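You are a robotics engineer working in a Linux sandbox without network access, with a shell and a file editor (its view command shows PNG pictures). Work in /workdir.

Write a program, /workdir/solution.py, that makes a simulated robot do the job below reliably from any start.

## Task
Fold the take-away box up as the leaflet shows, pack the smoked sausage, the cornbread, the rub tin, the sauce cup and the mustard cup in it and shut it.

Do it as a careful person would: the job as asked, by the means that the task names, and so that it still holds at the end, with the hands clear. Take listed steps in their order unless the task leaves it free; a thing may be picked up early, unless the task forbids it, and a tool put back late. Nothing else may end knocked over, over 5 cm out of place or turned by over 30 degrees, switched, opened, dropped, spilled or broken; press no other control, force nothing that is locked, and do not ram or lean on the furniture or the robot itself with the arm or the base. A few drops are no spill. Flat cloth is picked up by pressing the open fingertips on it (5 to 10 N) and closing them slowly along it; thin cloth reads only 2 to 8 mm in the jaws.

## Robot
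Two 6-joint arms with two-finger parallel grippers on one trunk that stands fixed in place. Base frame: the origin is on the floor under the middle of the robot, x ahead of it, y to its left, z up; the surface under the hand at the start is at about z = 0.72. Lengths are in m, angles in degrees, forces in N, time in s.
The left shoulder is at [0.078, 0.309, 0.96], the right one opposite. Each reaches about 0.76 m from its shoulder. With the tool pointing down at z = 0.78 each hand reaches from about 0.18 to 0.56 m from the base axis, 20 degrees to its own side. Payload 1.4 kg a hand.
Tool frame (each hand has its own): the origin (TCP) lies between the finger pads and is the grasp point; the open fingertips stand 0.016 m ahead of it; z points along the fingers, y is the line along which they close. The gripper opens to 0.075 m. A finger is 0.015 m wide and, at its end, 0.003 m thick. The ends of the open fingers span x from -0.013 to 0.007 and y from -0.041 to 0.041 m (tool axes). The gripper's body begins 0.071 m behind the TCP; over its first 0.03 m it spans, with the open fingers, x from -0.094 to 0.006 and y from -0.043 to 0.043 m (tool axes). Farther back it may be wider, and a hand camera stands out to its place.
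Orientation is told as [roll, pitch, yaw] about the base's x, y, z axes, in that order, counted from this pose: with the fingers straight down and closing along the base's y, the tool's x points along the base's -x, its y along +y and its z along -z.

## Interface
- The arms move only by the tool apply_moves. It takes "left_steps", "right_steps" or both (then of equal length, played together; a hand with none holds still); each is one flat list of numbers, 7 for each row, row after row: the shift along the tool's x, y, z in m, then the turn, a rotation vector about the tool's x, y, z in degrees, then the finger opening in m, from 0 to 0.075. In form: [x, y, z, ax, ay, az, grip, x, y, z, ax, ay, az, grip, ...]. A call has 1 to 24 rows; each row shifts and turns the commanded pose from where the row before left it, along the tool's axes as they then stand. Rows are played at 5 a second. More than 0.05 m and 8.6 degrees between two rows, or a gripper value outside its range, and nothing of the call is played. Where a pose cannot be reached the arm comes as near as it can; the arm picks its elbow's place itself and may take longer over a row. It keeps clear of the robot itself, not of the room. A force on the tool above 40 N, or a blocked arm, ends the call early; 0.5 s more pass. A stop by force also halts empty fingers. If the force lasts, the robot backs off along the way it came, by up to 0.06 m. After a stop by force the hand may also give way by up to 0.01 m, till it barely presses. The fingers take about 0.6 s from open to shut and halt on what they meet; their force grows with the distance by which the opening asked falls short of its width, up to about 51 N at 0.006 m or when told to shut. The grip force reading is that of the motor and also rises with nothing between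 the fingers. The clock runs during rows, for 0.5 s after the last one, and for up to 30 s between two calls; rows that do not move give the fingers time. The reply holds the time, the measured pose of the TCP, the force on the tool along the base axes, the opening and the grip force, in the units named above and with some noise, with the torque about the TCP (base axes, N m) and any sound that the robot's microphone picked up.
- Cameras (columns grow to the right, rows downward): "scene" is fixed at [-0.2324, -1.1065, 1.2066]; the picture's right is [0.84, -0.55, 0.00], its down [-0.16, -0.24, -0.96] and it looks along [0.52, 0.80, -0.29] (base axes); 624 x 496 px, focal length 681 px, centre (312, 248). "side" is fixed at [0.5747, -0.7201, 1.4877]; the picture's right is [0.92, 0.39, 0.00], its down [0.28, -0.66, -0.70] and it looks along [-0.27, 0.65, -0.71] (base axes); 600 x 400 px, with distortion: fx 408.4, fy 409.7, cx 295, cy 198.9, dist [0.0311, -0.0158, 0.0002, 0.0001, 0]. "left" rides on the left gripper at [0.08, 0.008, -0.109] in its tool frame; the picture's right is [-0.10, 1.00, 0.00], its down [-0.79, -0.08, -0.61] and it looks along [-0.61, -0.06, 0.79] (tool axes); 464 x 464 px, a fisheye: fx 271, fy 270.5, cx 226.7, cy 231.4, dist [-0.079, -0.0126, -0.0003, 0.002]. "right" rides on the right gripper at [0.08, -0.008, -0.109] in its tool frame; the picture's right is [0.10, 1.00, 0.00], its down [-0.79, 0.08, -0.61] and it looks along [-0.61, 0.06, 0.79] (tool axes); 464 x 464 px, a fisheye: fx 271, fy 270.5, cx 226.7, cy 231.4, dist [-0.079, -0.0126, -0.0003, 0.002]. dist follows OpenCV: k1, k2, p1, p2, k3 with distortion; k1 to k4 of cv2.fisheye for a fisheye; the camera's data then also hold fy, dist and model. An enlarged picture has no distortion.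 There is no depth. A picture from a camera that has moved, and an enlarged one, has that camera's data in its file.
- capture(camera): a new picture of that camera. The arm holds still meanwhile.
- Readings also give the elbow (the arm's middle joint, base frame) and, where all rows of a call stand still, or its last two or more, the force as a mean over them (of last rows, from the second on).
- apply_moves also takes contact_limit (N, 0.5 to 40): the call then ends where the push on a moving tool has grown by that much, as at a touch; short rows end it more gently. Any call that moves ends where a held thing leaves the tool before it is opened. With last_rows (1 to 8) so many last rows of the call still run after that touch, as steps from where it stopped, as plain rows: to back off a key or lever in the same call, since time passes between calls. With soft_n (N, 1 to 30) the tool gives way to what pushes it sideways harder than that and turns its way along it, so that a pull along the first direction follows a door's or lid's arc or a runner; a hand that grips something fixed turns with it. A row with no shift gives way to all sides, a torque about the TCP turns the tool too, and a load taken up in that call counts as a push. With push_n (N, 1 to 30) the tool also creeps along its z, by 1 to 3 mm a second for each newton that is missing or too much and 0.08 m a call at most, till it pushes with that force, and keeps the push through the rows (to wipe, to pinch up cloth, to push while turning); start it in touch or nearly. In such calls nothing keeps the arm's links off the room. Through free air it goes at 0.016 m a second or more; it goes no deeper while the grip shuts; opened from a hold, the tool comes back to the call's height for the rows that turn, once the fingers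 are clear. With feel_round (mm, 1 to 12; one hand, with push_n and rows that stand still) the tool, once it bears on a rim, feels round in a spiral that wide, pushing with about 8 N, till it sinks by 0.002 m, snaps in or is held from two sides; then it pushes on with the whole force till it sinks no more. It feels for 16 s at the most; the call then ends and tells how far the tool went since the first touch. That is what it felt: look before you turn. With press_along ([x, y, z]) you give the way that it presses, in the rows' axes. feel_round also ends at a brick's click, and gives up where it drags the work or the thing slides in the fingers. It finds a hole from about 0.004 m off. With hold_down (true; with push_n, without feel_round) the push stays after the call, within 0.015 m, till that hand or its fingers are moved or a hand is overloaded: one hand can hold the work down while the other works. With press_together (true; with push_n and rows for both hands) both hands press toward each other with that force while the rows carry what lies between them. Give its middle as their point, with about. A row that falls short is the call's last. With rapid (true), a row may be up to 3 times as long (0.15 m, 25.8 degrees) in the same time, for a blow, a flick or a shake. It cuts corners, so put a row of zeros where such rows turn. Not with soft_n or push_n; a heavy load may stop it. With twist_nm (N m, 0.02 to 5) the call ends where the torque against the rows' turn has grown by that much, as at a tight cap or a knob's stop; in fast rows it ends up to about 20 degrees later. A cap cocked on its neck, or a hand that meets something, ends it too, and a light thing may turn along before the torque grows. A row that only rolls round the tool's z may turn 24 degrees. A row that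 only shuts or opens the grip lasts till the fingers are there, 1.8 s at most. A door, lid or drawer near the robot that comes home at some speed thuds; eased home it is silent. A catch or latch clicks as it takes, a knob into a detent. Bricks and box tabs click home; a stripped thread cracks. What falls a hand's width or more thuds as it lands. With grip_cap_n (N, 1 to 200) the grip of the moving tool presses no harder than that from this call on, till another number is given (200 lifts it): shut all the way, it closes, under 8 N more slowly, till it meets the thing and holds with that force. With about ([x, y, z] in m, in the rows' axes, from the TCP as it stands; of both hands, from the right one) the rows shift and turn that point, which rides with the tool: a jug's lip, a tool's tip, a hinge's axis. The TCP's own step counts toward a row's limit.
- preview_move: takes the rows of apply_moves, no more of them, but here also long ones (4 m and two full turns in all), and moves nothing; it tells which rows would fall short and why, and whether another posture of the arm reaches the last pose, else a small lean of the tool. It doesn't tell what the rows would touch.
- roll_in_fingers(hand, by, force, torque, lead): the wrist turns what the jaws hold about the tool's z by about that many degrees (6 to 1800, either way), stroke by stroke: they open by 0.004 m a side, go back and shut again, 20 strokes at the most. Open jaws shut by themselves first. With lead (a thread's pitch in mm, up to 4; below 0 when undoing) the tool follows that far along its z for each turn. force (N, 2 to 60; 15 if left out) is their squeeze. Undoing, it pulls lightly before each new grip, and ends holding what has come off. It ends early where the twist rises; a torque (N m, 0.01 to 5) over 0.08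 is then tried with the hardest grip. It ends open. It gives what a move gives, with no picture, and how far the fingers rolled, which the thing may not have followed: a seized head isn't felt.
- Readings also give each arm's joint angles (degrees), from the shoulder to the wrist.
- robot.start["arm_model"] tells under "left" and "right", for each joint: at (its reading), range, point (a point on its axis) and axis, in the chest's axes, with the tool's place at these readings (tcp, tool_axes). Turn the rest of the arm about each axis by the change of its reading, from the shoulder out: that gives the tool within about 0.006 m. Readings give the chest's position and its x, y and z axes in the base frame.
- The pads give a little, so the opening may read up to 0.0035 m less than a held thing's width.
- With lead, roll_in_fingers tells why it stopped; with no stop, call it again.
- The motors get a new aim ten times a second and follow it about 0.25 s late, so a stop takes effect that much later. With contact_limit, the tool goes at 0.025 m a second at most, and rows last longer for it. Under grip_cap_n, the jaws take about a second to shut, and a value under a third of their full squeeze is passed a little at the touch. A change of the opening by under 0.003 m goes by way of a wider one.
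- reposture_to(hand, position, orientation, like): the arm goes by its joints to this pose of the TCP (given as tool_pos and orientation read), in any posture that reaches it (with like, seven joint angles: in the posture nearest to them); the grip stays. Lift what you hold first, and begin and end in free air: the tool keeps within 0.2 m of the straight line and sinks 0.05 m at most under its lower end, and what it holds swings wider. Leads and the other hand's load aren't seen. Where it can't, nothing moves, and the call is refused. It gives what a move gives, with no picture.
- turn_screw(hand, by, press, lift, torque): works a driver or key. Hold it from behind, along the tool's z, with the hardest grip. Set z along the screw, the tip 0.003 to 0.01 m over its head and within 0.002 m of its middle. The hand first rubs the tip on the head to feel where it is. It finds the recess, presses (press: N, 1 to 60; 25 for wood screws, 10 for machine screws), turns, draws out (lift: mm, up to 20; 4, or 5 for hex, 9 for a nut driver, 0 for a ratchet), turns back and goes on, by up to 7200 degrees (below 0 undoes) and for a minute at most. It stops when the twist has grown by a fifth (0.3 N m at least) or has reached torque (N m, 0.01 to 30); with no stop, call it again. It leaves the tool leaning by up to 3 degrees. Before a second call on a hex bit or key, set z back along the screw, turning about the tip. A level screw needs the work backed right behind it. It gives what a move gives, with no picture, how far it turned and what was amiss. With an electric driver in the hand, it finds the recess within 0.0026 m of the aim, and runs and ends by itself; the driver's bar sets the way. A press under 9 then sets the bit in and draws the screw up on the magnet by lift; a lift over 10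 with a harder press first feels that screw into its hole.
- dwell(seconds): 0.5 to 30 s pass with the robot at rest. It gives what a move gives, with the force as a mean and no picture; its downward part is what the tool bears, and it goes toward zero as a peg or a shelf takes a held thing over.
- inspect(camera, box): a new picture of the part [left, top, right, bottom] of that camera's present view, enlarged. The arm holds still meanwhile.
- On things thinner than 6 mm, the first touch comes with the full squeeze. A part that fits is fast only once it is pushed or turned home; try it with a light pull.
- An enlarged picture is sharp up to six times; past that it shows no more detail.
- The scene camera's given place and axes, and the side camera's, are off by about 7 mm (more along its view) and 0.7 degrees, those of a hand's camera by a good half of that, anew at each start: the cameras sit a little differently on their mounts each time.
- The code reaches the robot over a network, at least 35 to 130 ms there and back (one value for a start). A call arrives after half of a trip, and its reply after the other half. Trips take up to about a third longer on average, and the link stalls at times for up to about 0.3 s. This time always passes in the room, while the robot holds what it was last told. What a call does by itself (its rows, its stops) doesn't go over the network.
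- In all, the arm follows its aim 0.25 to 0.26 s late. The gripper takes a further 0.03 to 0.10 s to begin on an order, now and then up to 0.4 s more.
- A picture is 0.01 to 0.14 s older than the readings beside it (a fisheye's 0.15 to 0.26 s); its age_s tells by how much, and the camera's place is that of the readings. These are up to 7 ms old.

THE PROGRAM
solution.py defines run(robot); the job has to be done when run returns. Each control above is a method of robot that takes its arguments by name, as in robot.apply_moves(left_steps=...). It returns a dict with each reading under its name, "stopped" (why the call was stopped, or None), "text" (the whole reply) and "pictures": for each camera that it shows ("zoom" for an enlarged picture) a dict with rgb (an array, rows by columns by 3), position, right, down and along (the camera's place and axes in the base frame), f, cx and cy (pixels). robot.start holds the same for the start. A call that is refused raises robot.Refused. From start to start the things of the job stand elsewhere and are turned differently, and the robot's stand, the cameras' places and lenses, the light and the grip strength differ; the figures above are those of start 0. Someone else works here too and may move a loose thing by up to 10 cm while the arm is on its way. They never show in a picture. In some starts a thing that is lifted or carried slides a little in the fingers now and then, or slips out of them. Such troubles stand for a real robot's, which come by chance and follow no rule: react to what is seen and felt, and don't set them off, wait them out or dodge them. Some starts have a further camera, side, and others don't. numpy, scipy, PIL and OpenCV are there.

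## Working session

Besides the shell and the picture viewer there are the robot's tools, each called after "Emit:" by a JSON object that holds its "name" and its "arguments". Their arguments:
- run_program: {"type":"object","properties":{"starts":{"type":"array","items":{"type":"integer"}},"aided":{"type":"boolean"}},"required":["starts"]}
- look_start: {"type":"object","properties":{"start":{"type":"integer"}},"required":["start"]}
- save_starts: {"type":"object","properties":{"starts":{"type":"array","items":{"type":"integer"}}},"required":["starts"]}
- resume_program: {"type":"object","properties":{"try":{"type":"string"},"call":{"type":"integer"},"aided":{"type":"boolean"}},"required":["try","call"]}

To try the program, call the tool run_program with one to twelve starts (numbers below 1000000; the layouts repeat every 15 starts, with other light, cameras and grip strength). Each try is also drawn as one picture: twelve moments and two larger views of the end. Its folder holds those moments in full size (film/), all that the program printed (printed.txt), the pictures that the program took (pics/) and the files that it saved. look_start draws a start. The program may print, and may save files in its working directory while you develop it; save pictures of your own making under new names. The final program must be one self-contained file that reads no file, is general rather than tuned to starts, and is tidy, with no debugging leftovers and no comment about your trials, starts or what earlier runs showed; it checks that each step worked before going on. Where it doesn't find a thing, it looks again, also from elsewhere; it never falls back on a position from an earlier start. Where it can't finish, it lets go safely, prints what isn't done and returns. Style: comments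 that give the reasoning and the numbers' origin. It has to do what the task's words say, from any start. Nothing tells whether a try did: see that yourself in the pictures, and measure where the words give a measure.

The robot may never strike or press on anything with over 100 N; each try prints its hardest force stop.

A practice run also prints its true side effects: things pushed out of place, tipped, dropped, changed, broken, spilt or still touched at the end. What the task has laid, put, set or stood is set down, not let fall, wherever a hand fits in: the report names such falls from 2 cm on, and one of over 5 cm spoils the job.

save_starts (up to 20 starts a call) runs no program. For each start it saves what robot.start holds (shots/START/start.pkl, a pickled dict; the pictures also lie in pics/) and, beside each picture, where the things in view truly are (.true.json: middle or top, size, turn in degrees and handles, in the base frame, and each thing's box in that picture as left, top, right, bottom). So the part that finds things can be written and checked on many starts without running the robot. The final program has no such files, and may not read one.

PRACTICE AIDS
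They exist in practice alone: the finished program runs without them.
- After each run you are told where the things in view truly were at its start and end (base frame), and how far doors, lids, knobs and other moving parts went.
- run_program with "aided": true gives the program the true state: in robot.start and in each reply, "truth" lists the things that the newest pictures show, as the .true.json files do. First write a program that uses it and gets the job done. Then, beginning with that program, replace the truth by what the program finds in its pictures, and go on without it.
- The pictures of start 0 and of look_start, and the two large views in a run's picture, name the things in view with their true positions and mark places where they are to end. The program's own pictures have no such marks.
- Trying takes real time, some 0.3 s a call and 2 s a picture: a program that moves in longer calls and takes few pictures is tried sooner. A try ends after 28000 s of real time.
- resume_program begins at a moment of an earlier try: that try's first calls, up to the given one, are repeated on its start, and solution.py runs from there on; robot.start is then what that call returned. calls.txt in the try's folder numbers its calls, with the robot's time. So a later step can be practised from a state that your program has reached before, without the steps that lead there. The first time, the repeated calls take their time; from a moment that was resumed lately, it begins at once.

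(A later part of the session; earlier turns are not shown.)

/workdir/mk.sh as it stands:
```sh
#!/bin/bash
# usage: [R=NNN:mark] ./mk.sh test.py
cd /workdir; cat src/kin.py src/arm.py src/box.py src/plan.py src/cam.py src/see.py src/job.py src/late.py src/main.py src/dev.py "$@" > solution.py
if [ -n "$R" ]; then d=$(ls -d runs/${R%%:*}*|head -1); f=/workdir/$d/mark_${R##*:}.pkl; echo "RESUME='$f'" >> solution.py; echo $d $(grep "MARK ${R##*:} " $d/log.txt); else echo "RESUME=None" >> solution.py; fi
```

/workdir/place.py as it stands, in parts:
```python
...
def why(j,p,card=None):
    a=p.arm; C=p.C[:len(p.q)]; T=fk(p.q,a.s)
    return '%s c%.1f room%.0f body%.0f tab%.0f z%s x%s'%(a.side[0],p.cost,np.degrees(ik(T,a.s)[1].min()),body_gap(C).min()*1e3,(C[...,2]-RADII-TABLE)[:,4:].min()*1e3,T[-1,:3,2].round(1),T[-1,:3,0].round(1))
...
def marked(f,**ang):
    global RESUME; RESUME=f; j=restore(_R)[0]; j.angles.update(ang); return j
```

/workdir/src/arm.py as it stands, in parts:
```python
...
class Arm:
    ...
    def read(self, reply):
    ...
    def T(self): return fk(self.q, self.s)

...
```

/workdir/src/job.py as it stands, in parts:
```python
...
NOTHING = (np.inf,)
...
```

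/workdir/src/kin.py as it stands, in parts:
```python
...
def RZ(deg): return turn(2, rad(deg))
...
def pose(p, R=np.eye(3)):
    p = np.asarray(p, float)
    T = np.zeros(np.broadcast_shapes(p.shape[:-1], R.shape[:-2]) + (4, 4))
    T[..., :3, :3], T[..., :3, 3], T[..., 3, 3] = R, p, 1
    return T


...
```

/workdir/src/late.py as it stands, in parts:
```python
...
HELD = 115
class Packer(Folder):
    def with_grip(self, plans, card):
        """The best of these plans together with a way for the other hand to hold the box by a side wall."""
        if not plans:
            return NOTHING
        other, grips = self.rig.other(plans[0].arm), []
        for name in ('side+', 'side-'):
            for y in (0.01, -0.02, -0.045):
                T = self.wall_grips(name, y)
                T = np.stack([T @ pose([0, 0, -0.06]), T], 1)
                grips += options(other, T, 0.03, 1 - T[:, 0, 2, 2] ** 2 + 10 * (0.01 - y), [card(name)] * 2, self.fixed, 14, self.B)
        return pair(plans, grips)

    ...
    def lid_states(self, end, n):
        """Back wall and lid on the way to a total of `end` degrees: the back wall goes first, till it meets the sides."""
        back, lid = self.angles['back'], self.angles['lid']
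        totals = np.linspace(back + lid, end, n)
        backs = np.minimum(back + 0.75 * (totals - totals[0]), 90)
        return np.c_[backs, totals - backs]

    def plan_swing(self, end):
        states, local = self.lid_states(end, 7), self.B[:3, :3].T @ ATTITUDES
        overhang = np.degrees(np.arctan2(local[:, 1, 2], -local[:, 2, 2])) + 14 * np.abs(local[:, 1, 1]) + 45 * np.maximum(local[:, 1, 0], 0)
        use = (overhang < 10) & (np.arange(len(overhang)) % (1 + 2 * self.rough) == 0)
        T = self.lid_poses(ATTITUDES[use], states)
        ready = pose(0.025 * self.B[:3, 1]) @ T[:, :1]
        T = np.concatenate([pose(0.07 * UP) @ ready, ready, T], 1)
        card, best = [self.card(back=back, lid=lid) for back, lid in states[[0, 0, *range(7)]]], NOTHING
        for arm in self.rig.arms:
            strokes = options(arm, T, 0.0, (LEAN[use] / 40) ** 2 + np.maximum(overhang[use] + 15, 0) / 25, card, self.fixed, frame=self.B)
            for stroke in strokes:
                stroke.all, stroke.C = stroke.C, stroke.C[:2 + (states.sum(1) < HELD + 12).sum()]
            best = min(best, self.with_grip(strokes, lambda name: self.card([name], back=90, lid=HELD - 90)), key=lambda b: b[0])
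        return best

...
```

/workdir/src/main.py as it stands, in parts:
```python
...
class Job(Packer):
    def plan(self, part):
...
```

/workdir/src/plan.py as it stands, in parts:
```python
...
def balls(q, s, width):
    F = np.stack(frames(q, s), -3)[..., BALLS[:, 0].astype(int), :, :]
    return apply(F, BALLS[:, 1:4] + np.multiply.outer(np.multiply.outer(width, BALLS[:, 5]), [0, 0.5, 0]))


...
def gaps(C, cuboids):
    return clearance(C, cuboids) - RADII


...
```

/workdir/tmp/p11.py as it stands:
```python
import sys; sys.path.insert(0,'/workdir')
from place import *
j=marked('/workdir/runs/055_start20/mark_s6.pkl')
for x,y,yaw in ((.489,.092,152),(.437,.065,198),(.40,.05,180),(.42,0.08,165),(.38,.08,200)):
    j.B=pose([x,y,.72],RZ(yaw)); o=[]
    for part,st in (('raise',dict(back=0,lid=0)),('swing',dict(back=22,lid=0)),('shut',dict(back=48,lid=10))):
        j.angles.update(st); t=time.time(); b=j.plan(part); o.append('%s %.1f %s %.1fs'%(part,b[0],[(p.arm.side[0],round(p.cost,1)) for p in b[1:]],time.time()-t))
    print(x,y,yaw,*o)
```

```bash
cd /workdir && sed -n 284,330p src/job.py && cat place.py && cat src/dev.py
```

```text
        self.rig.run(grip_cap_n=12)
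        self.note('pinned d%.0f w%.0f' % (d * 1e3, widths[0] * 1e3), arm)
        arm.grip = widths[-1] - 0.008
        for w, rho in zip(widths[1:], rhos[1:]):
            arm.line(at(w, rho), n=1, at=inner(w), push=-15 * UP - H[:3, 0])
        self.rig.run()
        self.note('rolled to %.0f w%.0f' % (bends[-1], widths[-1] * 1e3), arm)
        if bends[-1] > roll + 54:
            # As far as the edge stays clear of the inner finger and the outer tip keeps a lever of 15 mm.
            A = rad(np.arange(roll + 90, end + 1))
            clear = d + (r * np.sin(A) - height(roll)) * np.tan(rad(roll)) + r * np.cos(A) > 0.001
            top = np.degrees(A[clear & (d * np.sin(rad(roll)) / np.sin(A - rad(roll)) > 0.012)].max(initial=A[0]))
            last = width(top, roll)
            for w in np.linspace(arm.grip, last, max(2, int((arm.grip - last) / 0.004) + 1))[1:]:
                arm.line(at(w, roll), n=1, grip=w, at=inner(w), push=-16 * UP)
            self.rig.run(grip_cap_n=16)
            self.note('closed to %.0f w%.0f' % (top, last * 1e3), arm)
            if top > end - 15:
                self.rig.call('dwell', seconds=5)
                self.note('held', arm)
        arm.line(at(OPEN, roll, 0.002), n=3, grip=OPEN, push=0 * UP).line(at(OPEN, roll / 2, 0.03)).line(at(OPEN, 0, 0.07))
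        self.rig.run(grip_cap_n=200)
        self.measure(arm, name)

    def sweep(self, H, R, reach, angles, along=0.0, overlap=0.013, thick=0.004):
        """Tool poses (one row of them for each orientation R) at which the shut fingertips have pushed a panel of
        that reach round its crease H to these angles: the finger's flank leads the edge, later its tip the face."""
        local = H[:3, :3].T @ R
        upward = np.arctan2(-local[:, 2, 2], -local[:, 0, 2])[:, None]
        a = rad(angles)
        b = np.maximum(a, upward)
        ray = lambda a: np.stack([np.cos(a), 0 * a, np.sin(a)], -1)
        out = ray(b - np.pi / 2)
        stand_off = CARD / 2 + np.abs(out @ local[..., :2]) @ [0.0065, thick]
        p = reach * ray(a) - overlap * ray(b) + stand_off[..., None] * out + [0, along, 0]
        T = tip_at(apply(H, p), R[:, None])
        T[..., 2, 3] += np.maximum(0, TABLE + 0.003 + np.abs(T[..., 2, :2]) @ [0.0065, 0.003] - apply(T, TIP)[..., 2])
        return T

    def approach(self, arm, T):
        """Comes down to a pose near the table, setting the joints right while the tips are still free."""
        arm.line(pose(0.015 * UP) @ T)
        self.rig.settle(arm)
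        arm.line(T, v=0.04)

    def side_push(self, name, a, kept):
        """The push that bends a side wall to the angle a from the one it has kept. At first it points inward more than up,
# cost of plans vs. box placement (no obstacles). usage: from place import *
import os,pickle,time,sys,numpy as np
_st=pickle.load(open('/workdir/runs/037_start22/survey.pkl','rb'))[0]
os.chdir('/tmp'); _n=__name__; exec(open('/workdir/solution.py').read()); log=print
class _R: start=_st; Refused=KeyError
def make(x,y,yaw,**ang):
    j=Job(_R); j.B=pose([x,y,.72],RZ(yaw)); j.bare=np.ones(GRID.shape[:2]); j.angles.update(ang); j.goods={}
    for a in j.rig.arms: a.qd=j.home(a)
    return j
def why(j,p,card=None):
    a=p.arm; C=p.C[:len(p.q)]; T=fk(p.q,a.s)
    return '%s c%.1f room%.0f body%.0f tab%.0f z%s x%s'%(a.side[0],p.cost,np.degrees(ik(T,a.s)[1].min()),body_gap(C).min()*1e3,(C[...,2]-RADII-TABLE)[:,4:].min()*1e3,T[-1,:3,2].round(1),T[-1,:3,0].round(1))
SIDES={'side+':90,'side-':90}
EARS_={**SIDES,**{e+s:82 for e in('front ear','back ear') for s in'+-'}}
FRONT={**EARS_,'front':90,'top':90,'inner':90,'front ear+':90,'front ear-':90}
ALL={**FRONT,'flap':95,'wing+':82,'wing-':82}
def marked(f,**ang):
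    global RESUME; RESUME=f; j=restore(_R)[0]; j.angles.update(ang); return j


import pickle, traceback, time
np.set_printoptions(precision=4, suppress=True, linewidth=200)
_LOG = open('log.txt', 'w')
def log(*a):
    print(*a, file=_LOG); _LOG.flush()
TN = {'front wall':'front','wall top':'top','inner wall':'inner','back wall':'back','lid':'lid','lid flap':'flap'}
for _w,_t in (('right','+'),('left','-')):
    TN.update({_w+' side':'side'+_t,_w+' front ear':'front ear'+_t,_w+' back ear':'back ear'+_t,_w+' lid wing':'wing'+_t})
class Spy:
    def __init__(s, robot):
        s.r=robot; s.start=robot.start; s.Refused=robot.Refused; s.n=0; s.truth={}; s.fresh={}; s.heard=[]; s.take(robot.start)
    def take(s, r):
        s.last=r
        if 'truth' in r:
            s.fresh={t['name'].replace('take-away box ','').replace('take-away ',''):t for t in r['truth']}; s.truth.update(s.fresh)
        s.heard+=[l for l in r.get('text','').split('\n') if any(w in l for w in ('sound','click','heard','thud','microphone'))]
    def __getattr__(s, name):
        def f(**a):
            r=getattr(s.r,name)(**a); s.n+=1; s.take(r); return r
        return f
def true_B(job):
    b=job.rig.robot.truth['box']; return pose([*b['centre'][:2],.72],RZ(b['yaw']))
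def true_angles(job):
    return {TN[n]:t['now'] for n,t in job.rig.robot.truth.items() if n in TN}

def note(job, tag='', *arms):
    sp=job.rig.robot; B=job.B; o=[]; mm=lambda v:','.join('%.0f'%(x*1e3) for x in v)
    for a in arms:
        T=inv(B)@a.T; c=apply(T,TIP); h=T[:3,1]*a.width/2
        o.append('%s %s e %s F %s w%.0f g%.0f'%(a.side[0],mm(c) if a.width<.012 else mm(c-h)+'/'+mm(c+h),mm(c-apply(inv(B)@a.aim,TIP)),mm(B[:3,:3].T@a.force/1e3),a.width*1e3,a.squeeze))
    ang={TN[n]:t['now'] for n,t in sp.fresh.items() if n in TN}; seen=job.__dict__.setdefault('_seen',{})
    ch={n:v for n,v in ang.items() if abs(v-seen.get(n,0))>.9}; seen.update(ch); tail=''
    if 'box' in sp.fresh:
        b=sp.truth['box']; d=inv(job.__dict__.get('_B',true_B(job)))@true_B(job); y=np.degrees(logm(d[:3,:3])[2])
        if norm(d[:2,3])>.0015 or abs(y)>1.1: tail='| dB %s %.0f'%(mm(d[:2,3]),y); job._B=true_B(job)
        job.__dict__.setdefault('_B',true_B(job))
        if b['tilt']>0 or b['centre'][2]>.7225: tail+=' z%.0f t%.0f'%((b['centre'][2]-.721)*1e3,b['tilt'])
    log('%d t%.0f'%(sp.n,job.rig.t),tag,*o,'|',' '.join('%s=%.0f'%(n.replace(' ear','E'),v) for n,v in ch.items()),tail,*sp.heard); sp.heard=[]
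Bench.note=note
_LOOKS=open('looks.pkl','wb')
def looked(job,shot,count,share,x):
    arm,qs,pic=shot; sp=job.rig.robot; S=job.sight; tip=lambda x:inv(box_pose(x[12:]))@fk(qs+x[S.joints(arm)],arm.s)
    d=offset(tip(S.x),tip(x))
    if count<20 or share<.62 or norm(d[:3])>.006: log('  look',arm.side[0],count,'%.2f'%share,(d[:3]*1e3).round(),np.degrees(d[3:]).round(1))
    pickle.dump(dict(n=sp.n,side=arm.side,qs=qs,pic=pic,x0=S.x,P0=S.P,x=x,mounts=S.mounts,angles=dict(job.angles),true=true_angles(job),fresh=[TN[n] for n in sp.fresh if n in TN],name=job.__dict__.get('_name'),count=count,share=share,truth=sp.truth),_LOOKS); _LOOKS.flush(); job._name=None
Bench.looked=looked
_use=Bench.use
def use(job,shot,least=18):
    ok=_use(job,shot,least); sp=job.rig.robot
    if 'box' in sp.fresh and job.bare is not None:
        if ok: job._G=inv(true_B(job))@job.B
        elif '_G' in job.__dict__:
            B=true_B(job)@job._G
            if norm(B[:2,3]-job.B[:2,3])>.003: log('  cheat',((B-job.B)[:2,3]*1e3).round()); job.believe(np.r_[job.sight.x[:12],B[:2,3],np.arctan2(B[1,0],B[0,0])],job.sight.P)
    return ok
Bench.use=use
def measure(job,arm,name):
    job.sight.loosen(.002,.6); shot=job.shot(arm); job._name=name
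    job.angles.update({n:(v if abs(v)>1.5 else 0) for n,v in true_angles(job).items()}); job.use(shot); job.note('measure '+name)
Bench.measure=measure
def snap(job, p=(0,0,0.03), half=0.13, cam='scene'):
    job.rig.run()
    c=job.rig.robot.start['pictures'][cam]; d=apply(job.B,p)-c['position']; z=d@c['along']
    u,v=c['cx']+c['f']*(d@c['right'])/z,c['cy']+c['f']*(d@c['down'])/z; h=c['f']*half/z
    H,W=c['rgb'].shape[:2]; hw=h*W/H; u=np.clip(u,hw,W-hw); v=np.clip(v,h,H-h)
    return job.rig.call('inspect',camera=cam,box=[int(u-hw),int(v-h),int(u+hw),int(v+h)])
def setup(robot):
    job=Job(Spy(robot)); job.survey(); job.note('survey %s %s'%(job.sight.x[12:].round(3),np.degrees(job.sight.x[:12]).round(1))); return job,job.rig,*job.rig.arms
def mark(job, name):
    job.rig.run(); sp=job.rig.robot
    d={k:v for k,v in job.__dict__.items() if k not in('rig','sight','views')}; d['S']=(job.sight.x,job.sight.P,job.sight.mounts)
    arms=[a.__dict__ for a in job.rig.arms]
    def plain(o):
        if isinstance(o,dict): return {k:plain(v) for k,v in o.items()}
        if isinstance(o,Arm): return '@'+o.side
        return o
    try: pickle.dump((sp.n,plain(d),arms,sp.start,sp.truth),open('mark_%s.pkl'%name,'wb')); log('MARK',name,sp.n)
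    except Exception as e: log('mark failed',e)
def restore(robot):
    n,d,arms,start,truth=pickle.load(open(RESUME,'rb'))
    sp=Spy(robot); sp.start=start; sp.n=n; sp.truth={**truth,**sp.truth}; job=Job(sp)
    by={'@'+a.side:a for a in job.rig.arms}
    job.__dict__.update({k:by.get(v,v) if isinstance(v,str) else v for k,v in d.items()})
    job.sight.x,job.sight.P,job.sight.mounts=job.S
    for a,v in zip(job.rig.arms,arms): a.__dict__.update(v)
    return job,job.rig,*job.rig.arms
def begin(robot): return restore(robot) if robot.start['t']>1 else setup(robot)
def run(robot):
    try: main(robot)
    except Exception: log(traceback.format_exc()[-700:])
```

```bash
cd /workdir && R=055_start20:s6 ./mk.sh t17.py && cat > tmp/p12.py <<'E'
import sys; sys.path.insert(0,'/workdir')
from place import *
j=marked('/workdir/runs/055_start20/mark_s6.pkl')
print(j.B[:2,3], np.degrees(np.arctan2(j.B[1,0],j.B[0,0])), {k:round(v) for k,v in j.angles.items()})
def parts(p,card):
    n=len(p.q); C=balls(p.q,p.arm.s,p.grip)
    near=np.array([gaps(C[i],card[i]) for i in range(n)])
    return why(j,p)+' near %s %s %s fixed %.0f'%((near[:,4:8].min(1)*1e3).round(),(near[:,8:16].min(1)*1e3).round(),(near[:,16:].min(1)*1e3).round(),gaps(C,j.fixed).min()*1e3)
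for x,y,yaw in ((.437,.065,198),(.40,.05,180)):
    j.B=pose([x,y,.72],RZ(yaw))
    for part,st,end in (('swing',dict(back=22,lid=0),HELD),('shut',dict(back=48,lid=10),180)):
        j.angles.update(st); b=j.plan(part); states=j.lid_states(end,7)
        card=[j.card(back=back, lid=lid) for back, lid in states[[0, 0, *range(7)]]]
        print(part,b[0]); print(parts(b[1],card)); print(parts(b[2],[j.card(['side+','side-'],back=90,lid=HELD-90)]*2), b[2].T[1][:3,3].round(3))
E
python3 tmp/p12.py
```

```text
runs/055_start20 MARK s6 434
[0.4835 0.0917] 149.1621639910376 {'front': 90, 'top': 81, 'inner': 98, 'back': 0, 'lid': 0, 'flap': 94, 'side+': 90, 'front ear+': 90, 'back ear+': 82, 'wing+': 92, 'side-': 90, 'front ear-': 90, 'back ear-': 71, 'wing-': 93}
swing 10.324094877013827
r c8.0 room11 body257 tab65 z[ 0.   0.2 -1. ] x[-0.3  0.9  0.2] near [45. 25.  4.  4.  3.  1.  2.  8. 14.] [52. 24. -1. -1. -0. -1.  3. 12. 20.] [74. 40. 17. 21. 22. 22. 25. 33. 41.] fixed 76
l c2.0 room24 body72 tab46 z[ 0.2 -0.7 -0.7] x[-0.2  0.7 -0.7] near [36. 11.] [47.  3.] [43. 20.] fixed 49 [ 0.102 -0.056  0.046]
shut 5.57647539737696
r c3.3 room8 body207 tab157 z[-0.   0.7 -0.7] x[-1. -0.  0.] near [52. 22.  0.  9. 15. 19. 19. 16. 10.] [63. 27.  2. 14. 24. 30. 31. 26. 17.] [89. 46. 24. 33. 44. 55. 56. 45. 18.] fixed 145
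l c2.0 room24 body72 tab46 z[ 0.2 -0.7 -0.7] x[-0.2  0.7 -0.7] near [36. 11.] [47.  3.] [43. 20.] fixed 49 [ 0.102 -0.056  0.046]
swing 11.046838060233707
r c8.7 room11 body181 tab60 z[-0.   0.4 -0.9] x[-0.3  0.9  0.4] near [43. 22.  3.  2.  1.  0.  7. 12. 17.] [52. 24. -1. -1. -1.  0. 10. 18. 25.] [75. 42. 20. 22. 23. 24. 31. 39. 47.] fixed 33
l c2.1 room30 body74 tab46 z[ 0.  -0.7 -0.7] x[ 0.   0.7 -0.7] near [36. 11.] [47.  3.] [43. 20.] fixed 24 [ 0.102 -0.056  0.046]
shut 5.50598840980793
r c3.2 room42 body138 tab156 z[ 0.3  0.7 -0.7] x[-0.9  0.5  0.1] near [52. 22.  1.  9. 16. 19. 19. 15. 10.] [63. 27.  3. 15. 24. 30. 30. 25. 15.] [88. 47. 24. 34. 45. 55. 55. 44. 11.] fixed 142
l c2.1 room30 body74 tab46 z[ 0.  -0.7 -0.7] x[ 0.   0.7 -0.7] near [36. 11.] [47.  3.] [43. 20.] fixed 24 [ 0.102 -0.056  0.046]
```

```bash
cd /workdir && python3 - <<'E'
s=open('src/late.py').read()
s=s.replace("card, best = [self.card(back=back, lid=lid) for back, lid in states[[0, 0, *range(7)]]], NOTHING","card, best = [self.card()] * 2 + [self.card(['lid'], back=back, lid=lid) for back, lid in states], NOTHING")
s=s.replace("1 - T[:, 0, 2, 2] ** 2 + 10 * (0.01 - y)","0.5 * (1 - T[:, 0, 2, 2] ** 2) + 5 * (0.01 - y)")
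open('src/late.py','w').write(s)
E
R=055_start20:s6 ./mk.sh t17.py; python3 tmp/p11.py
```

```text
runs/055_start20 MARK s6 434
0.489 0.092 152 raise 43.1 [('l', np.float64(2.5)), ('r', np.float64(18.1))] 0.0s swing 31.0 [('r', np.float64(13.5)), ('l', np.float64(17.2))] 0.2s shut 19.8 [('r', np.float64(2.3)), ('l', np.float64(17.2))] 0.1s
0.437 0.065 198 raise 0.4 [('r', np.float64(0.1)), ('l', np.float64(0.1))] 0.0s swing 8.9 [('r', np.float64(7.1)), ('l', np.float64(1.5))] 0.1s shut 4.4 [('r', np.float64(2.6)), ('l', np.float64(1.5))] 0.1s
0.4 0.05 180 raise 0.6 [('r', np.float64(0.2)), ('l', np.float64(0.1))] 0.0s swing 10.2 [('r', np.float64(8.4)), ('l', np.float64(1.6))] 0.1s shut 4.1 [('r', np.float64(2.3)), ('l', np.float64(1.6))] 0.1s
0.42 0.08 165 raise 54.3 [('r', np.float64(53.9)), ('l', np.float64(0.1))] 0.0s swing 11.8 [('r', np.float64(9.6)), ('l', np.float64(1.9))] 0.1s shut 4.5 [('r', np.float64(2.3)), ('l', np.float64(1.9))] 0.1s
0.38 0.08 200 raise 0.4 [('r', np.float64(0.1)), ('l', np.float64(0.1))] 0.0s swing 9.7 [('r', np.float64(7.2)), ('l', np.float64(2.2))] 0.1s shut 4.8 [('r', np.float64(2.3)), ('l', np.float64(2.2))] 0.1s
```

```bash
cd /workdir && sed -i "s/self.card(\['lid'\], back=back, lid=lid)/self.card(['lid', 'flap'], back=back, lid=lid)/" src/late.py && R=055_start20:s6 ./mk.sh t17.py; python3 tmp/p11.py; python3 tmp/p12.py
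```

```text
runs/055_start20 MARK s6 434
0.489 0.092 152 raise 43.1 [('l', np.float64(2.5)), ('r', np.float64(18.1))] 0.0s swing 18.0 [('r', np.float64(0.4)), ('l', np.float64(17.2))] 0.2s shut 18.0 [('r', np.float64(0.5)), ('l', np.float64(17.2))] 0.2s
0.437 0.065 198 raise 0.4 [('r', np.float64(0.1)), ('l', np.float64(0.1))] 0.0s swing 2.1 [('r', np.float64(0.3)), ('l', np.float64(1.5))] 0.1s shut 2.2 [('r', np.float64(0.4)), ('l', np.float64(1.5))] 0.1s
0.4 0.05 180 raise 0.6 [('r', np.float64(0.2)), ('l', np.float64(0.1))] 0.0s swing 2.2 [('r', np.float64(0.4)), ('l', np.float64(1.6))] 0.1s shut 2.2 [('r', np.float64(0.4)), ('l', np.float64(1.6))] 0.1s
0.42 0.08 165 raise 54.3 [('r', np.float64(53.9)), ('l', np.float64(0.1))] 0.0s swing 2.6 [('r', np.float64(0.4)), ('l', np.float64(1.9))] 0.1s shut 2.6 [('r', np.float64(0.4)), ('l', np.float64(1.9))] 0.2s
0.38 0.08 200 raise 0.4 [('r', np.float64(0.1)), ('l', np.float64(0.1))] 0.0s swing 2.8 [('r', np.float64(0.4)), ('l', np.float64(2.2))] 0.1s shut 2.8 [('r', np.float64(0.4)), ('l', np.float64(2.2))] 0.1s
[0.4835 0.0917] 149.1621639910376 {'front': 90, 'top': 81, 'inner': 98, 'back': 0, 'lid': 0, 'flap': 94, 'side+': 90, 'front ear+': 90, 'back ear+': 82, 'wing+': 92, 'side-': 90, 'front ear-': 90, 'back ear-': 71, 'wing-': 93}
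swing 2.1408179932810953
r c0.3 room14 body262 tab65 z[ 0.   0.2 -1. ] x[-0.5  0.8  0.2] near [46. 24.  3.  3.  2.  1.  2.  8. 13.] [53. 24. -1. -1. -1. -1.  2. 12. 20.] [75. 39. 17. 22. 23. 23. 26. 33. 41.] fixed 82
l c1.5 room24 body72 tab46 z[ 0.2 -0.7 -0.7] x[-0.2  0.7 -0.7] near [36. 11.] [47.  3.] [43. 20.] fixed 49 [ 0.102 -0.056  0.046]
shut 2.1757042894246243
r c0.4 room16 body237 tab160 z[ 0.2  0.4 -0.9] x[-0.5  0.8  0.2] near [56. 23.  1.  2. 10. 16. 19. 18. 16.] [67. 24. -1.  3. 15. 24. 29. 30. 23.] [91. 42. 20. 24. 35. 46. 54. 53. 31.] fixed 143
l c1.5 room24 body72 tab46 z[ 0.2 -0.7 -0.7] x[-0.2  0.7 -0.7] near [36. 11.] [47.  3.] [43. 20.] fixed 49 [ 0.102 -0.056  0.046]
swing 2.152493753147827
r c0.4 room35 body163 tab61 z[-0.   0.4 -0.9] x[-0.7  0.6  0.3] near [41. 20.  2.  1. -1. -2.  5. 11. 15.] [50. 22. -3. -3. -3. -2.  7. 16. 24.] [72. 38. 15. 19. 21. 22. 28. 36. 44.] fixed 47
l c1.6 room30 body74 tab46 z[ 0.  -0.7 -0.7] x[ 0.   0.7 -0.7] near [36. 11.] [47.  3.] [43. 20.] fixed 24 [ 0.102 -0.056  0.046]
shut 2.15811367729136
r c0.4 room22 body207 tab160 z[-0.   0.4 -0.9] x[-0.7  0.6  0.3] near [56. 20. -2.  2. 10. 16. 19. 19. 15.] [68. 22. -3.  4. 16. 25. 30. 30. 22.] [94. 38. 21. 25. 35. 46. 55. 54. 27.] fixed 160
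l c1.6 room30 body74 tab46 z[ 0.  -0.7 -0.7] x[ 0.   0.7 -0.7] near [36. 11.] [47.  3.] [43. 20.] fixed 24 [ 0.102 -0.056  0.046]
```

Emit:
{"name": "resume_program", "arguments": {"try": "runs/055_start20", "call": 434, "aided": true}}

```text
start 20: the program ran to its end; ended at 1286 s after 244 calls; force stops 0; side effects: sampler roll is still touched; sampler flap is still touched; sampler right side is still touched; picture: runs/056_start20/film.png
truly, at the start (base frame, m): take-away box middle [0.45, -0.016, 0.721], turned -175.0 degrees; smoked sausage middle [0.361, 0.318, 0.739], turned 168.0 degrees; take-away box inside top [0.45, -0.018, 0.723], turned -175.0 degrees; cornbread middle [0.479, 0.293, 0.741], turned 78.0 degrees; rub tin middle [0.501, -0.447, 0.739], turned -97.0 degrees; sauce cup middle [0.332, -0.426, 0.742], turned -97.0 degrees; mustard cup middle [0.416, -0.437, 0.742], turned -97.0 degrees; take-away box right lid wing middle [0.352, -0.255, 0.721], turned to 0.0 degrees (shut 90.0, open 0.0); take-away box right back ear middle [0.332, -0.142, 0.721], turned to 0.0 degrees (shut 90.0, open 0.0); take-away box right front ear middle [0.313, 0.087, 0.721], turned to -0.0 degrees (shut 90.0, open 0.0); take-away box lid middle [0.469, -0.242, 0.721], turned to 0.0 degrees (shut 90.0, open 0.0); take-away box back wall middle [0.46, -0.132, 0.721], turned to -0.0 degrees (shut 90.0, open 0.0); take-away box right side middle [0.322, -0.027, 0.721], turned to 0.0 degrees (shut 90.0, open 0.0); take-away box lid flap middle [0.478, -0.347, 0.721], turned to 0.0 degrees (shut 90.0, open 0.0); take-away box front wall middle [0.44, 0.099, 0.721], turned to -0.0 degrees (shut 90.0, open 0.0); take-away box wall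 top middle [0.438, 0.129, 0.721], turned to -0.0 degrees (shut 90.0, open 0.0)
truly, at the end (base frame, m): take-away box middle [0.509, 0.041, 0.721], turned -159.0 degrees; smoked sausage middle [0.521, 0.082, 0.734], turned -157.0 degrees; take-away box inside top [0.51, 0.04, 0.723], turned -159.0 degrees; cornbread middle [0.452, 0.048, 0.736], turned 22.0 degrees; rub tin middle [0.521, 0.009, 0.734], turned -8.0 degrees; sauce cup middle [0.465, -0.014, 0.737], turned -82.0 degrees; mustard cup middle [0.575, 0.029, 0.737], turned 8.0 degrees; take-away box lid flap middle [0.594, -0.181, 0.866], turned to 95.2 degrees (shut 90.0, open 0.0); take-away box right front ear middle [0.411, 0.096, 0.747], turned to 89.6 degrees (shut 90.0, open 0.0); take-away box right side middle [0.415, 0.005, 0.748], turned to 91.3 degrees (shut 90.0, open 0.0); take-away box wall top middle [0.478, 0.121, 0.775], turned to 90.0 degrees (shut 90.0, open 0.0); take-away box front wall middle [0.477, 0.125, 0.748], turned to 89.4 degrees (shut 90.0, open 0.0); take-away box inner wall middle [0.48, 0.118, 0.748], turned to 89.2 degrees (shut 90.0, open 0.0); take-away box lid middle [0.58, -0.144, 0.791], turned to 39.2 degrees (shut 90.0, open 0.0); take-away box right lid wing middle [0.485, -0.167, 0.807], turned to 91.7 degrees (shut 90.0, open 0.0); take-away box left lid wing middle [0.665, -0.098, 0.807], turned to 93.5 degrees (shut 90.0, open 0.0)
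truly, parts that move: take-away box right lid wing turns from 90 (shut) to 0 (open) degrees: 0 at the start, 0 to 158 on the way, 91.7 at the end; take-away box right back ear turns from 90 (shut) to 0 (open) degrees: 0 at the start, 0 to 128.6 on the way, 83.4 at the end; take-away box right front ear turns from 90 (shut) to 0 (open) degrees: -0 at the start, -0 to 90.2 on the way, 89.6 at the end; take-away box lid turns from 90 (shut) to 0 (open) degrees: 0 at the start, -0.3 to 88.1 on the way, 39.2 at the end; take-away box back wall turns from 90 (shut) to 0 (open) degrees: -0 at the start, -1.3 to 12.2 on the way, 8.9 at the end; take-away box right side turns from 90 (shut) to 0 (open) degrees: 0 at the start, 0 to 91.3 on the way, 91.3 at the end; take-away box lid flap turns from 90 (shut) to 0 (open) degrees: 0 at the start, 0 to 161.5 on the way, 95.2 at the end; take-away box front wall turns from 90 (shut) to 0 (open) degrees: -0 at the start, -0.2 to 90.5 on the way, 89.4 at the end
```

```bash
cd /workdir && cut -c1-230 runs/056_start20/log.txt; ls runs/056_start20/pics | grep -c zoom
```

```text
PLAN raise 52.5 ['l', 'r']
PLACE 0.4 [0.437 0.065] -162.0
  look l 11 0.79 [-0. -3.  0.] [ 0.   0.1 -0.4]
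444 t936 slid l 93,124,37 e -0,1,1 F 4,-0,2 w2 g51 |  | dB 22,46 47
  look l 11 0.85 [-6. -5.  1.] [ 0.1  0.1 -0.5]
  cheat [ 3. -9.]
PLAN raise 0.3 ['r', 'l']
  look l 13 0.87 [-1.  6.  1.] [ 0.2  0.1 -0.3]
455 t950 hold l -101,13,33 e 1,3,-2 F -0,0,10 w2 g51 |  | dB 3,-1 -1
462 t958 raised r 4,215,168 e 4,-6,-10 F 4,2,-3 w2 g51 l -102,18,33 e -1,3,-1 F 0,0,10 w2 g51 | flap=79 lid=51 | dB -2,1 1
  look r 10 0.83 [ 1. -1. -0.] [-0.  -0.  -0.2]
467 t967 measure lid | flap=88 lid=19 | dB 2,-2 0
MARK s7 467
PLAN swing 2.1 ['r', 'l']
  look l 11 1.00 [-1. 14.  4.] [0.7 0.5 1.1]
475 t981 hold l 105,-49,32 e 3,-4,-3 F -0,1,8 w2 g51 |  | dB -2,2 -1
  look r 0 0.00 [0. 0. 0.] [0. 0. 0.]
477 t982 measure lid |  
483 t992 [72. 43.] r 2,48,178 e 2,-8,2 F 2,2,0 w0 g37 | backE+=83 back=-1 
  look r 10 0.83 [-5.  1. -0.] [ 0.  -0.   1.2]
489 t1004 measure lid | flap=90 lid=32 | dB 1,-2 -1
PLAN swing 1.8 ['r', 'l']
  look l 11 1.00 [ 3. 25.  4.] [0.6 0.5 3. ]
497 t1013 hold l 102,-46,33 e 1,-1,-2 F -0,1,11 w2 g51 |  | dB -4,-3 1
  look r 0 0.00 [0. 0. 0.] [0. 0. 0.]
  cheat [3. 7.]
499 t1014 measure lid |  
504 t1023 [62. 53.] r -6,81,176 e -6,17,4 F 3,5,1 w0 g38 | lid=88 backE+=127 | dB -3,-5 2
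  look r 11 0.92 [ 5.  1. -1.] [ 0.1 -0.1 -0.4]
  cheat [1. 4.]
510 t1036 measure lid | lid=42 
PLAN swing 1.8 ['r', 'l']
  look l 0 0.00 [0. 0. 0.] [0. 0. 0.]
518 t1044 hold l 103,-45,35 e 1,0,0 F -2,3,4 w2 g51 | backE+=83 | dB -3,1 0 z2 t1
  look r 0 0.00 [0. 0. 0.] [0. 0. 0.]
  cheat [3. 1.]
520 t1045 measure lid |   z2 t1
525 t1054 [55. 60.] r -3,86,173 e -3,16,5 F 4,5,0 w0 g37 | lid=85 | dB -1,-2 0
  look r 10 0.83 [ 1.  2. -2.] [ 0.1 -0.2  0.3]
531 t1066 measure lid | lid=44 
PLAN swing 1.8 ['r', 'l']
  look l 11 1.00 [ 0. 24.  3.] [0.4 0.5 1.5]
537 t1074 hold l 102,-45,34 e 0,0,-0 F 2,-2,10 w2 g51 |  | dB -3,-1 -1
  look r 0 0.00 [0. 0. 0.] [0. 0. 0.]
  cheat [3. 4.]
539 t1075 measure lid |  
544 t1083 [54. 61.] r -3,83,171 e -3,13,3 F 3,2,2 w0 g37 | lid=84 | dB -2,-3 2
  look r 10 0.83 [ 6. -0. -2.] [ 0.1 -0.1 -0.9]
550 t1096 measure lid | lid=44 
PLAN swing 1.8 ['r', 'l']
  look l 0 0.00 [0. 0. 0.] [0. 0. 0.]
558 t1104 hold l 104,-46,32 e 1,-1,-2 F -1,-1,12 w2 g51 | inner=97 | dB -3,2 -1
  look r 0 0.00 [0. 0. 0.] [0. 0. 0.]
  cheat [4. 2.]
560 t1105 measure lid |  
565 t1113 [53. 62.] r -2,83,169 e -2,12,1 F 4,5,1 w0 g38 | lid=83 | dB -2,-2 1
  look r 11 1.00 [-1.  1. -1.] [ 0.1 -0.1  1.1]
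  cheat [0. 3.]
571 t1126 measure lid | lid=44 
PLAN swing 1.8 ['r', 'l']
  look l 6 0.55 [20. 41.  1.] [ 0.2 -0.2 11.5]
577 t1133 hold l 101,-44,34 e -1,1,-1 F 1,-2,10 w2 g51 |  | dB -3,-1 -1
  look r 9 0.82 [-7. -0.  0.] [0.  0.  1.1]
  cheat [4. 1.]
579 t1134 measure lid |  
584 t1142 [53. 62.] r -2,81,160 e -2,11,-7 F 0,3,0 w0 g38 | lid=83 | dB -2,-3 2
  look r 10 1.00 [ 2.  0. -4.] [ 0.2 -0.4  0.2]
  cheat [1. 4.]
590 t1155 measure lid | lid=45 
MARK s8 591
PLAN smoked sausage 0.8628280710056035
598 t1167 picked smoked sausage l 16,-247,103/4,-266,104 e -7,1,3 F 0,1,-1 w22 g13 |  
  look l 10 1.00 [-1.  3.  0.] [0.  0.  0.2]
605 t1175 down l -29,-24,7/-29,-46,6 e -1,-0,1 F 0,0,0 w22 g14 |  
MARK s9 606
PLAN cornbread 1.038531993284777
613 t1188 picked cornbread l -105,-180,104/-66,-205,103 e -1,1,-1 F -1,-0,-2 w46 g14 |  
  look l 9 0.90 [0. 4. 0.] [0.  0.  0.6]
620 t1196 down l 54,-7,11/55,-52,11 e -0,1,1 F -1,-0,1 w46 g14 |  
MARK s10 621
PLAN rub tin 0.9829488261737171
628 t1208 picked rub tin r 168,514,99/120,512,100 e -3,3,-1 F 0,-0,-1 w48 g14 |  
  look r 9 0.90 [ 2.  2. -1.] [-0.  -0.2  0.8]
636 t1221 down r -1,56,11/-1,8,11 e -1,-1,5 F 1,1,3 w48 g14 | back=12 backE-=74 
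MARK s11 637
PLAN sauce cup 0.5822498010237231
644 t1235 picked sauce cup r 299,458,107/289,418,107 e -4,5,1 F -0,-0,-2 w42 g15 | flap=81 
  look r 11 1.00 [ 0.  4. -3.] [ 0.  -0.5  0.4]
651 t1245 down r 55,53,16/55,11,16 e -1,-1,5 F 0,0,1 w42 g14 | back=10 
MARK s12 652
PLAN mustard cup 19.054476996004063
659 t1259 picked mustard cup r 242,465,106/200,475,107 e -2,-0,1 F -1,0,-1 w42 g13 |  
  look r 0 0.00 [0. 0. 0.] [0. 0. 0.]
666 t1270 down r -56,56,16/-56,13,16 e 0,1,5 F 1,-0,0 w42 g13 |  
MARK s13 668
PLAN shut 2.1 ['r', 'l']
  look l 0 0.00 [0. 0. 0.] [0. 0. 0.]
676 t1284 hold l 82,-24,54 e -20,21,20 F -2,3,11 w1 g51 | flap=95 side+=91 top=90 inner=89 lid=39 | dB -27,54 1
        ~~~~~~~~~^^^^^^^^^^^^^^^^^^^^^^^^^^^^^^^^^^
  File "solution.py", line 627, in match_box
    middles, spans, across, crease = marks_seen(view.T[:3, 3], angles, panels)
                                     ~~~~~~~~~~^^^^^^^^^^^^^^^^^^^^^^^^^^^^^^^
  File "solution.py", line 614, in marks_seen
    middles, spans, normals = apply(T, MARK_MIDDLE[use]), mul(T[:, :3, :3], MARK_SPAN[use]), T[:, :3, 2]
                              ~~~~~^^^^^^^^^^^^^^^^^^^^^
  File "solution.py", line 36, in apply
    def apply(T, p): return mul(T[..., :3, :3], p) + T[..., :3, 3]
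                                ~^^^^^^^^^^^^^
IndexError: too many indices for array: array is 1-dimensional, but 2 were indexed

42
```

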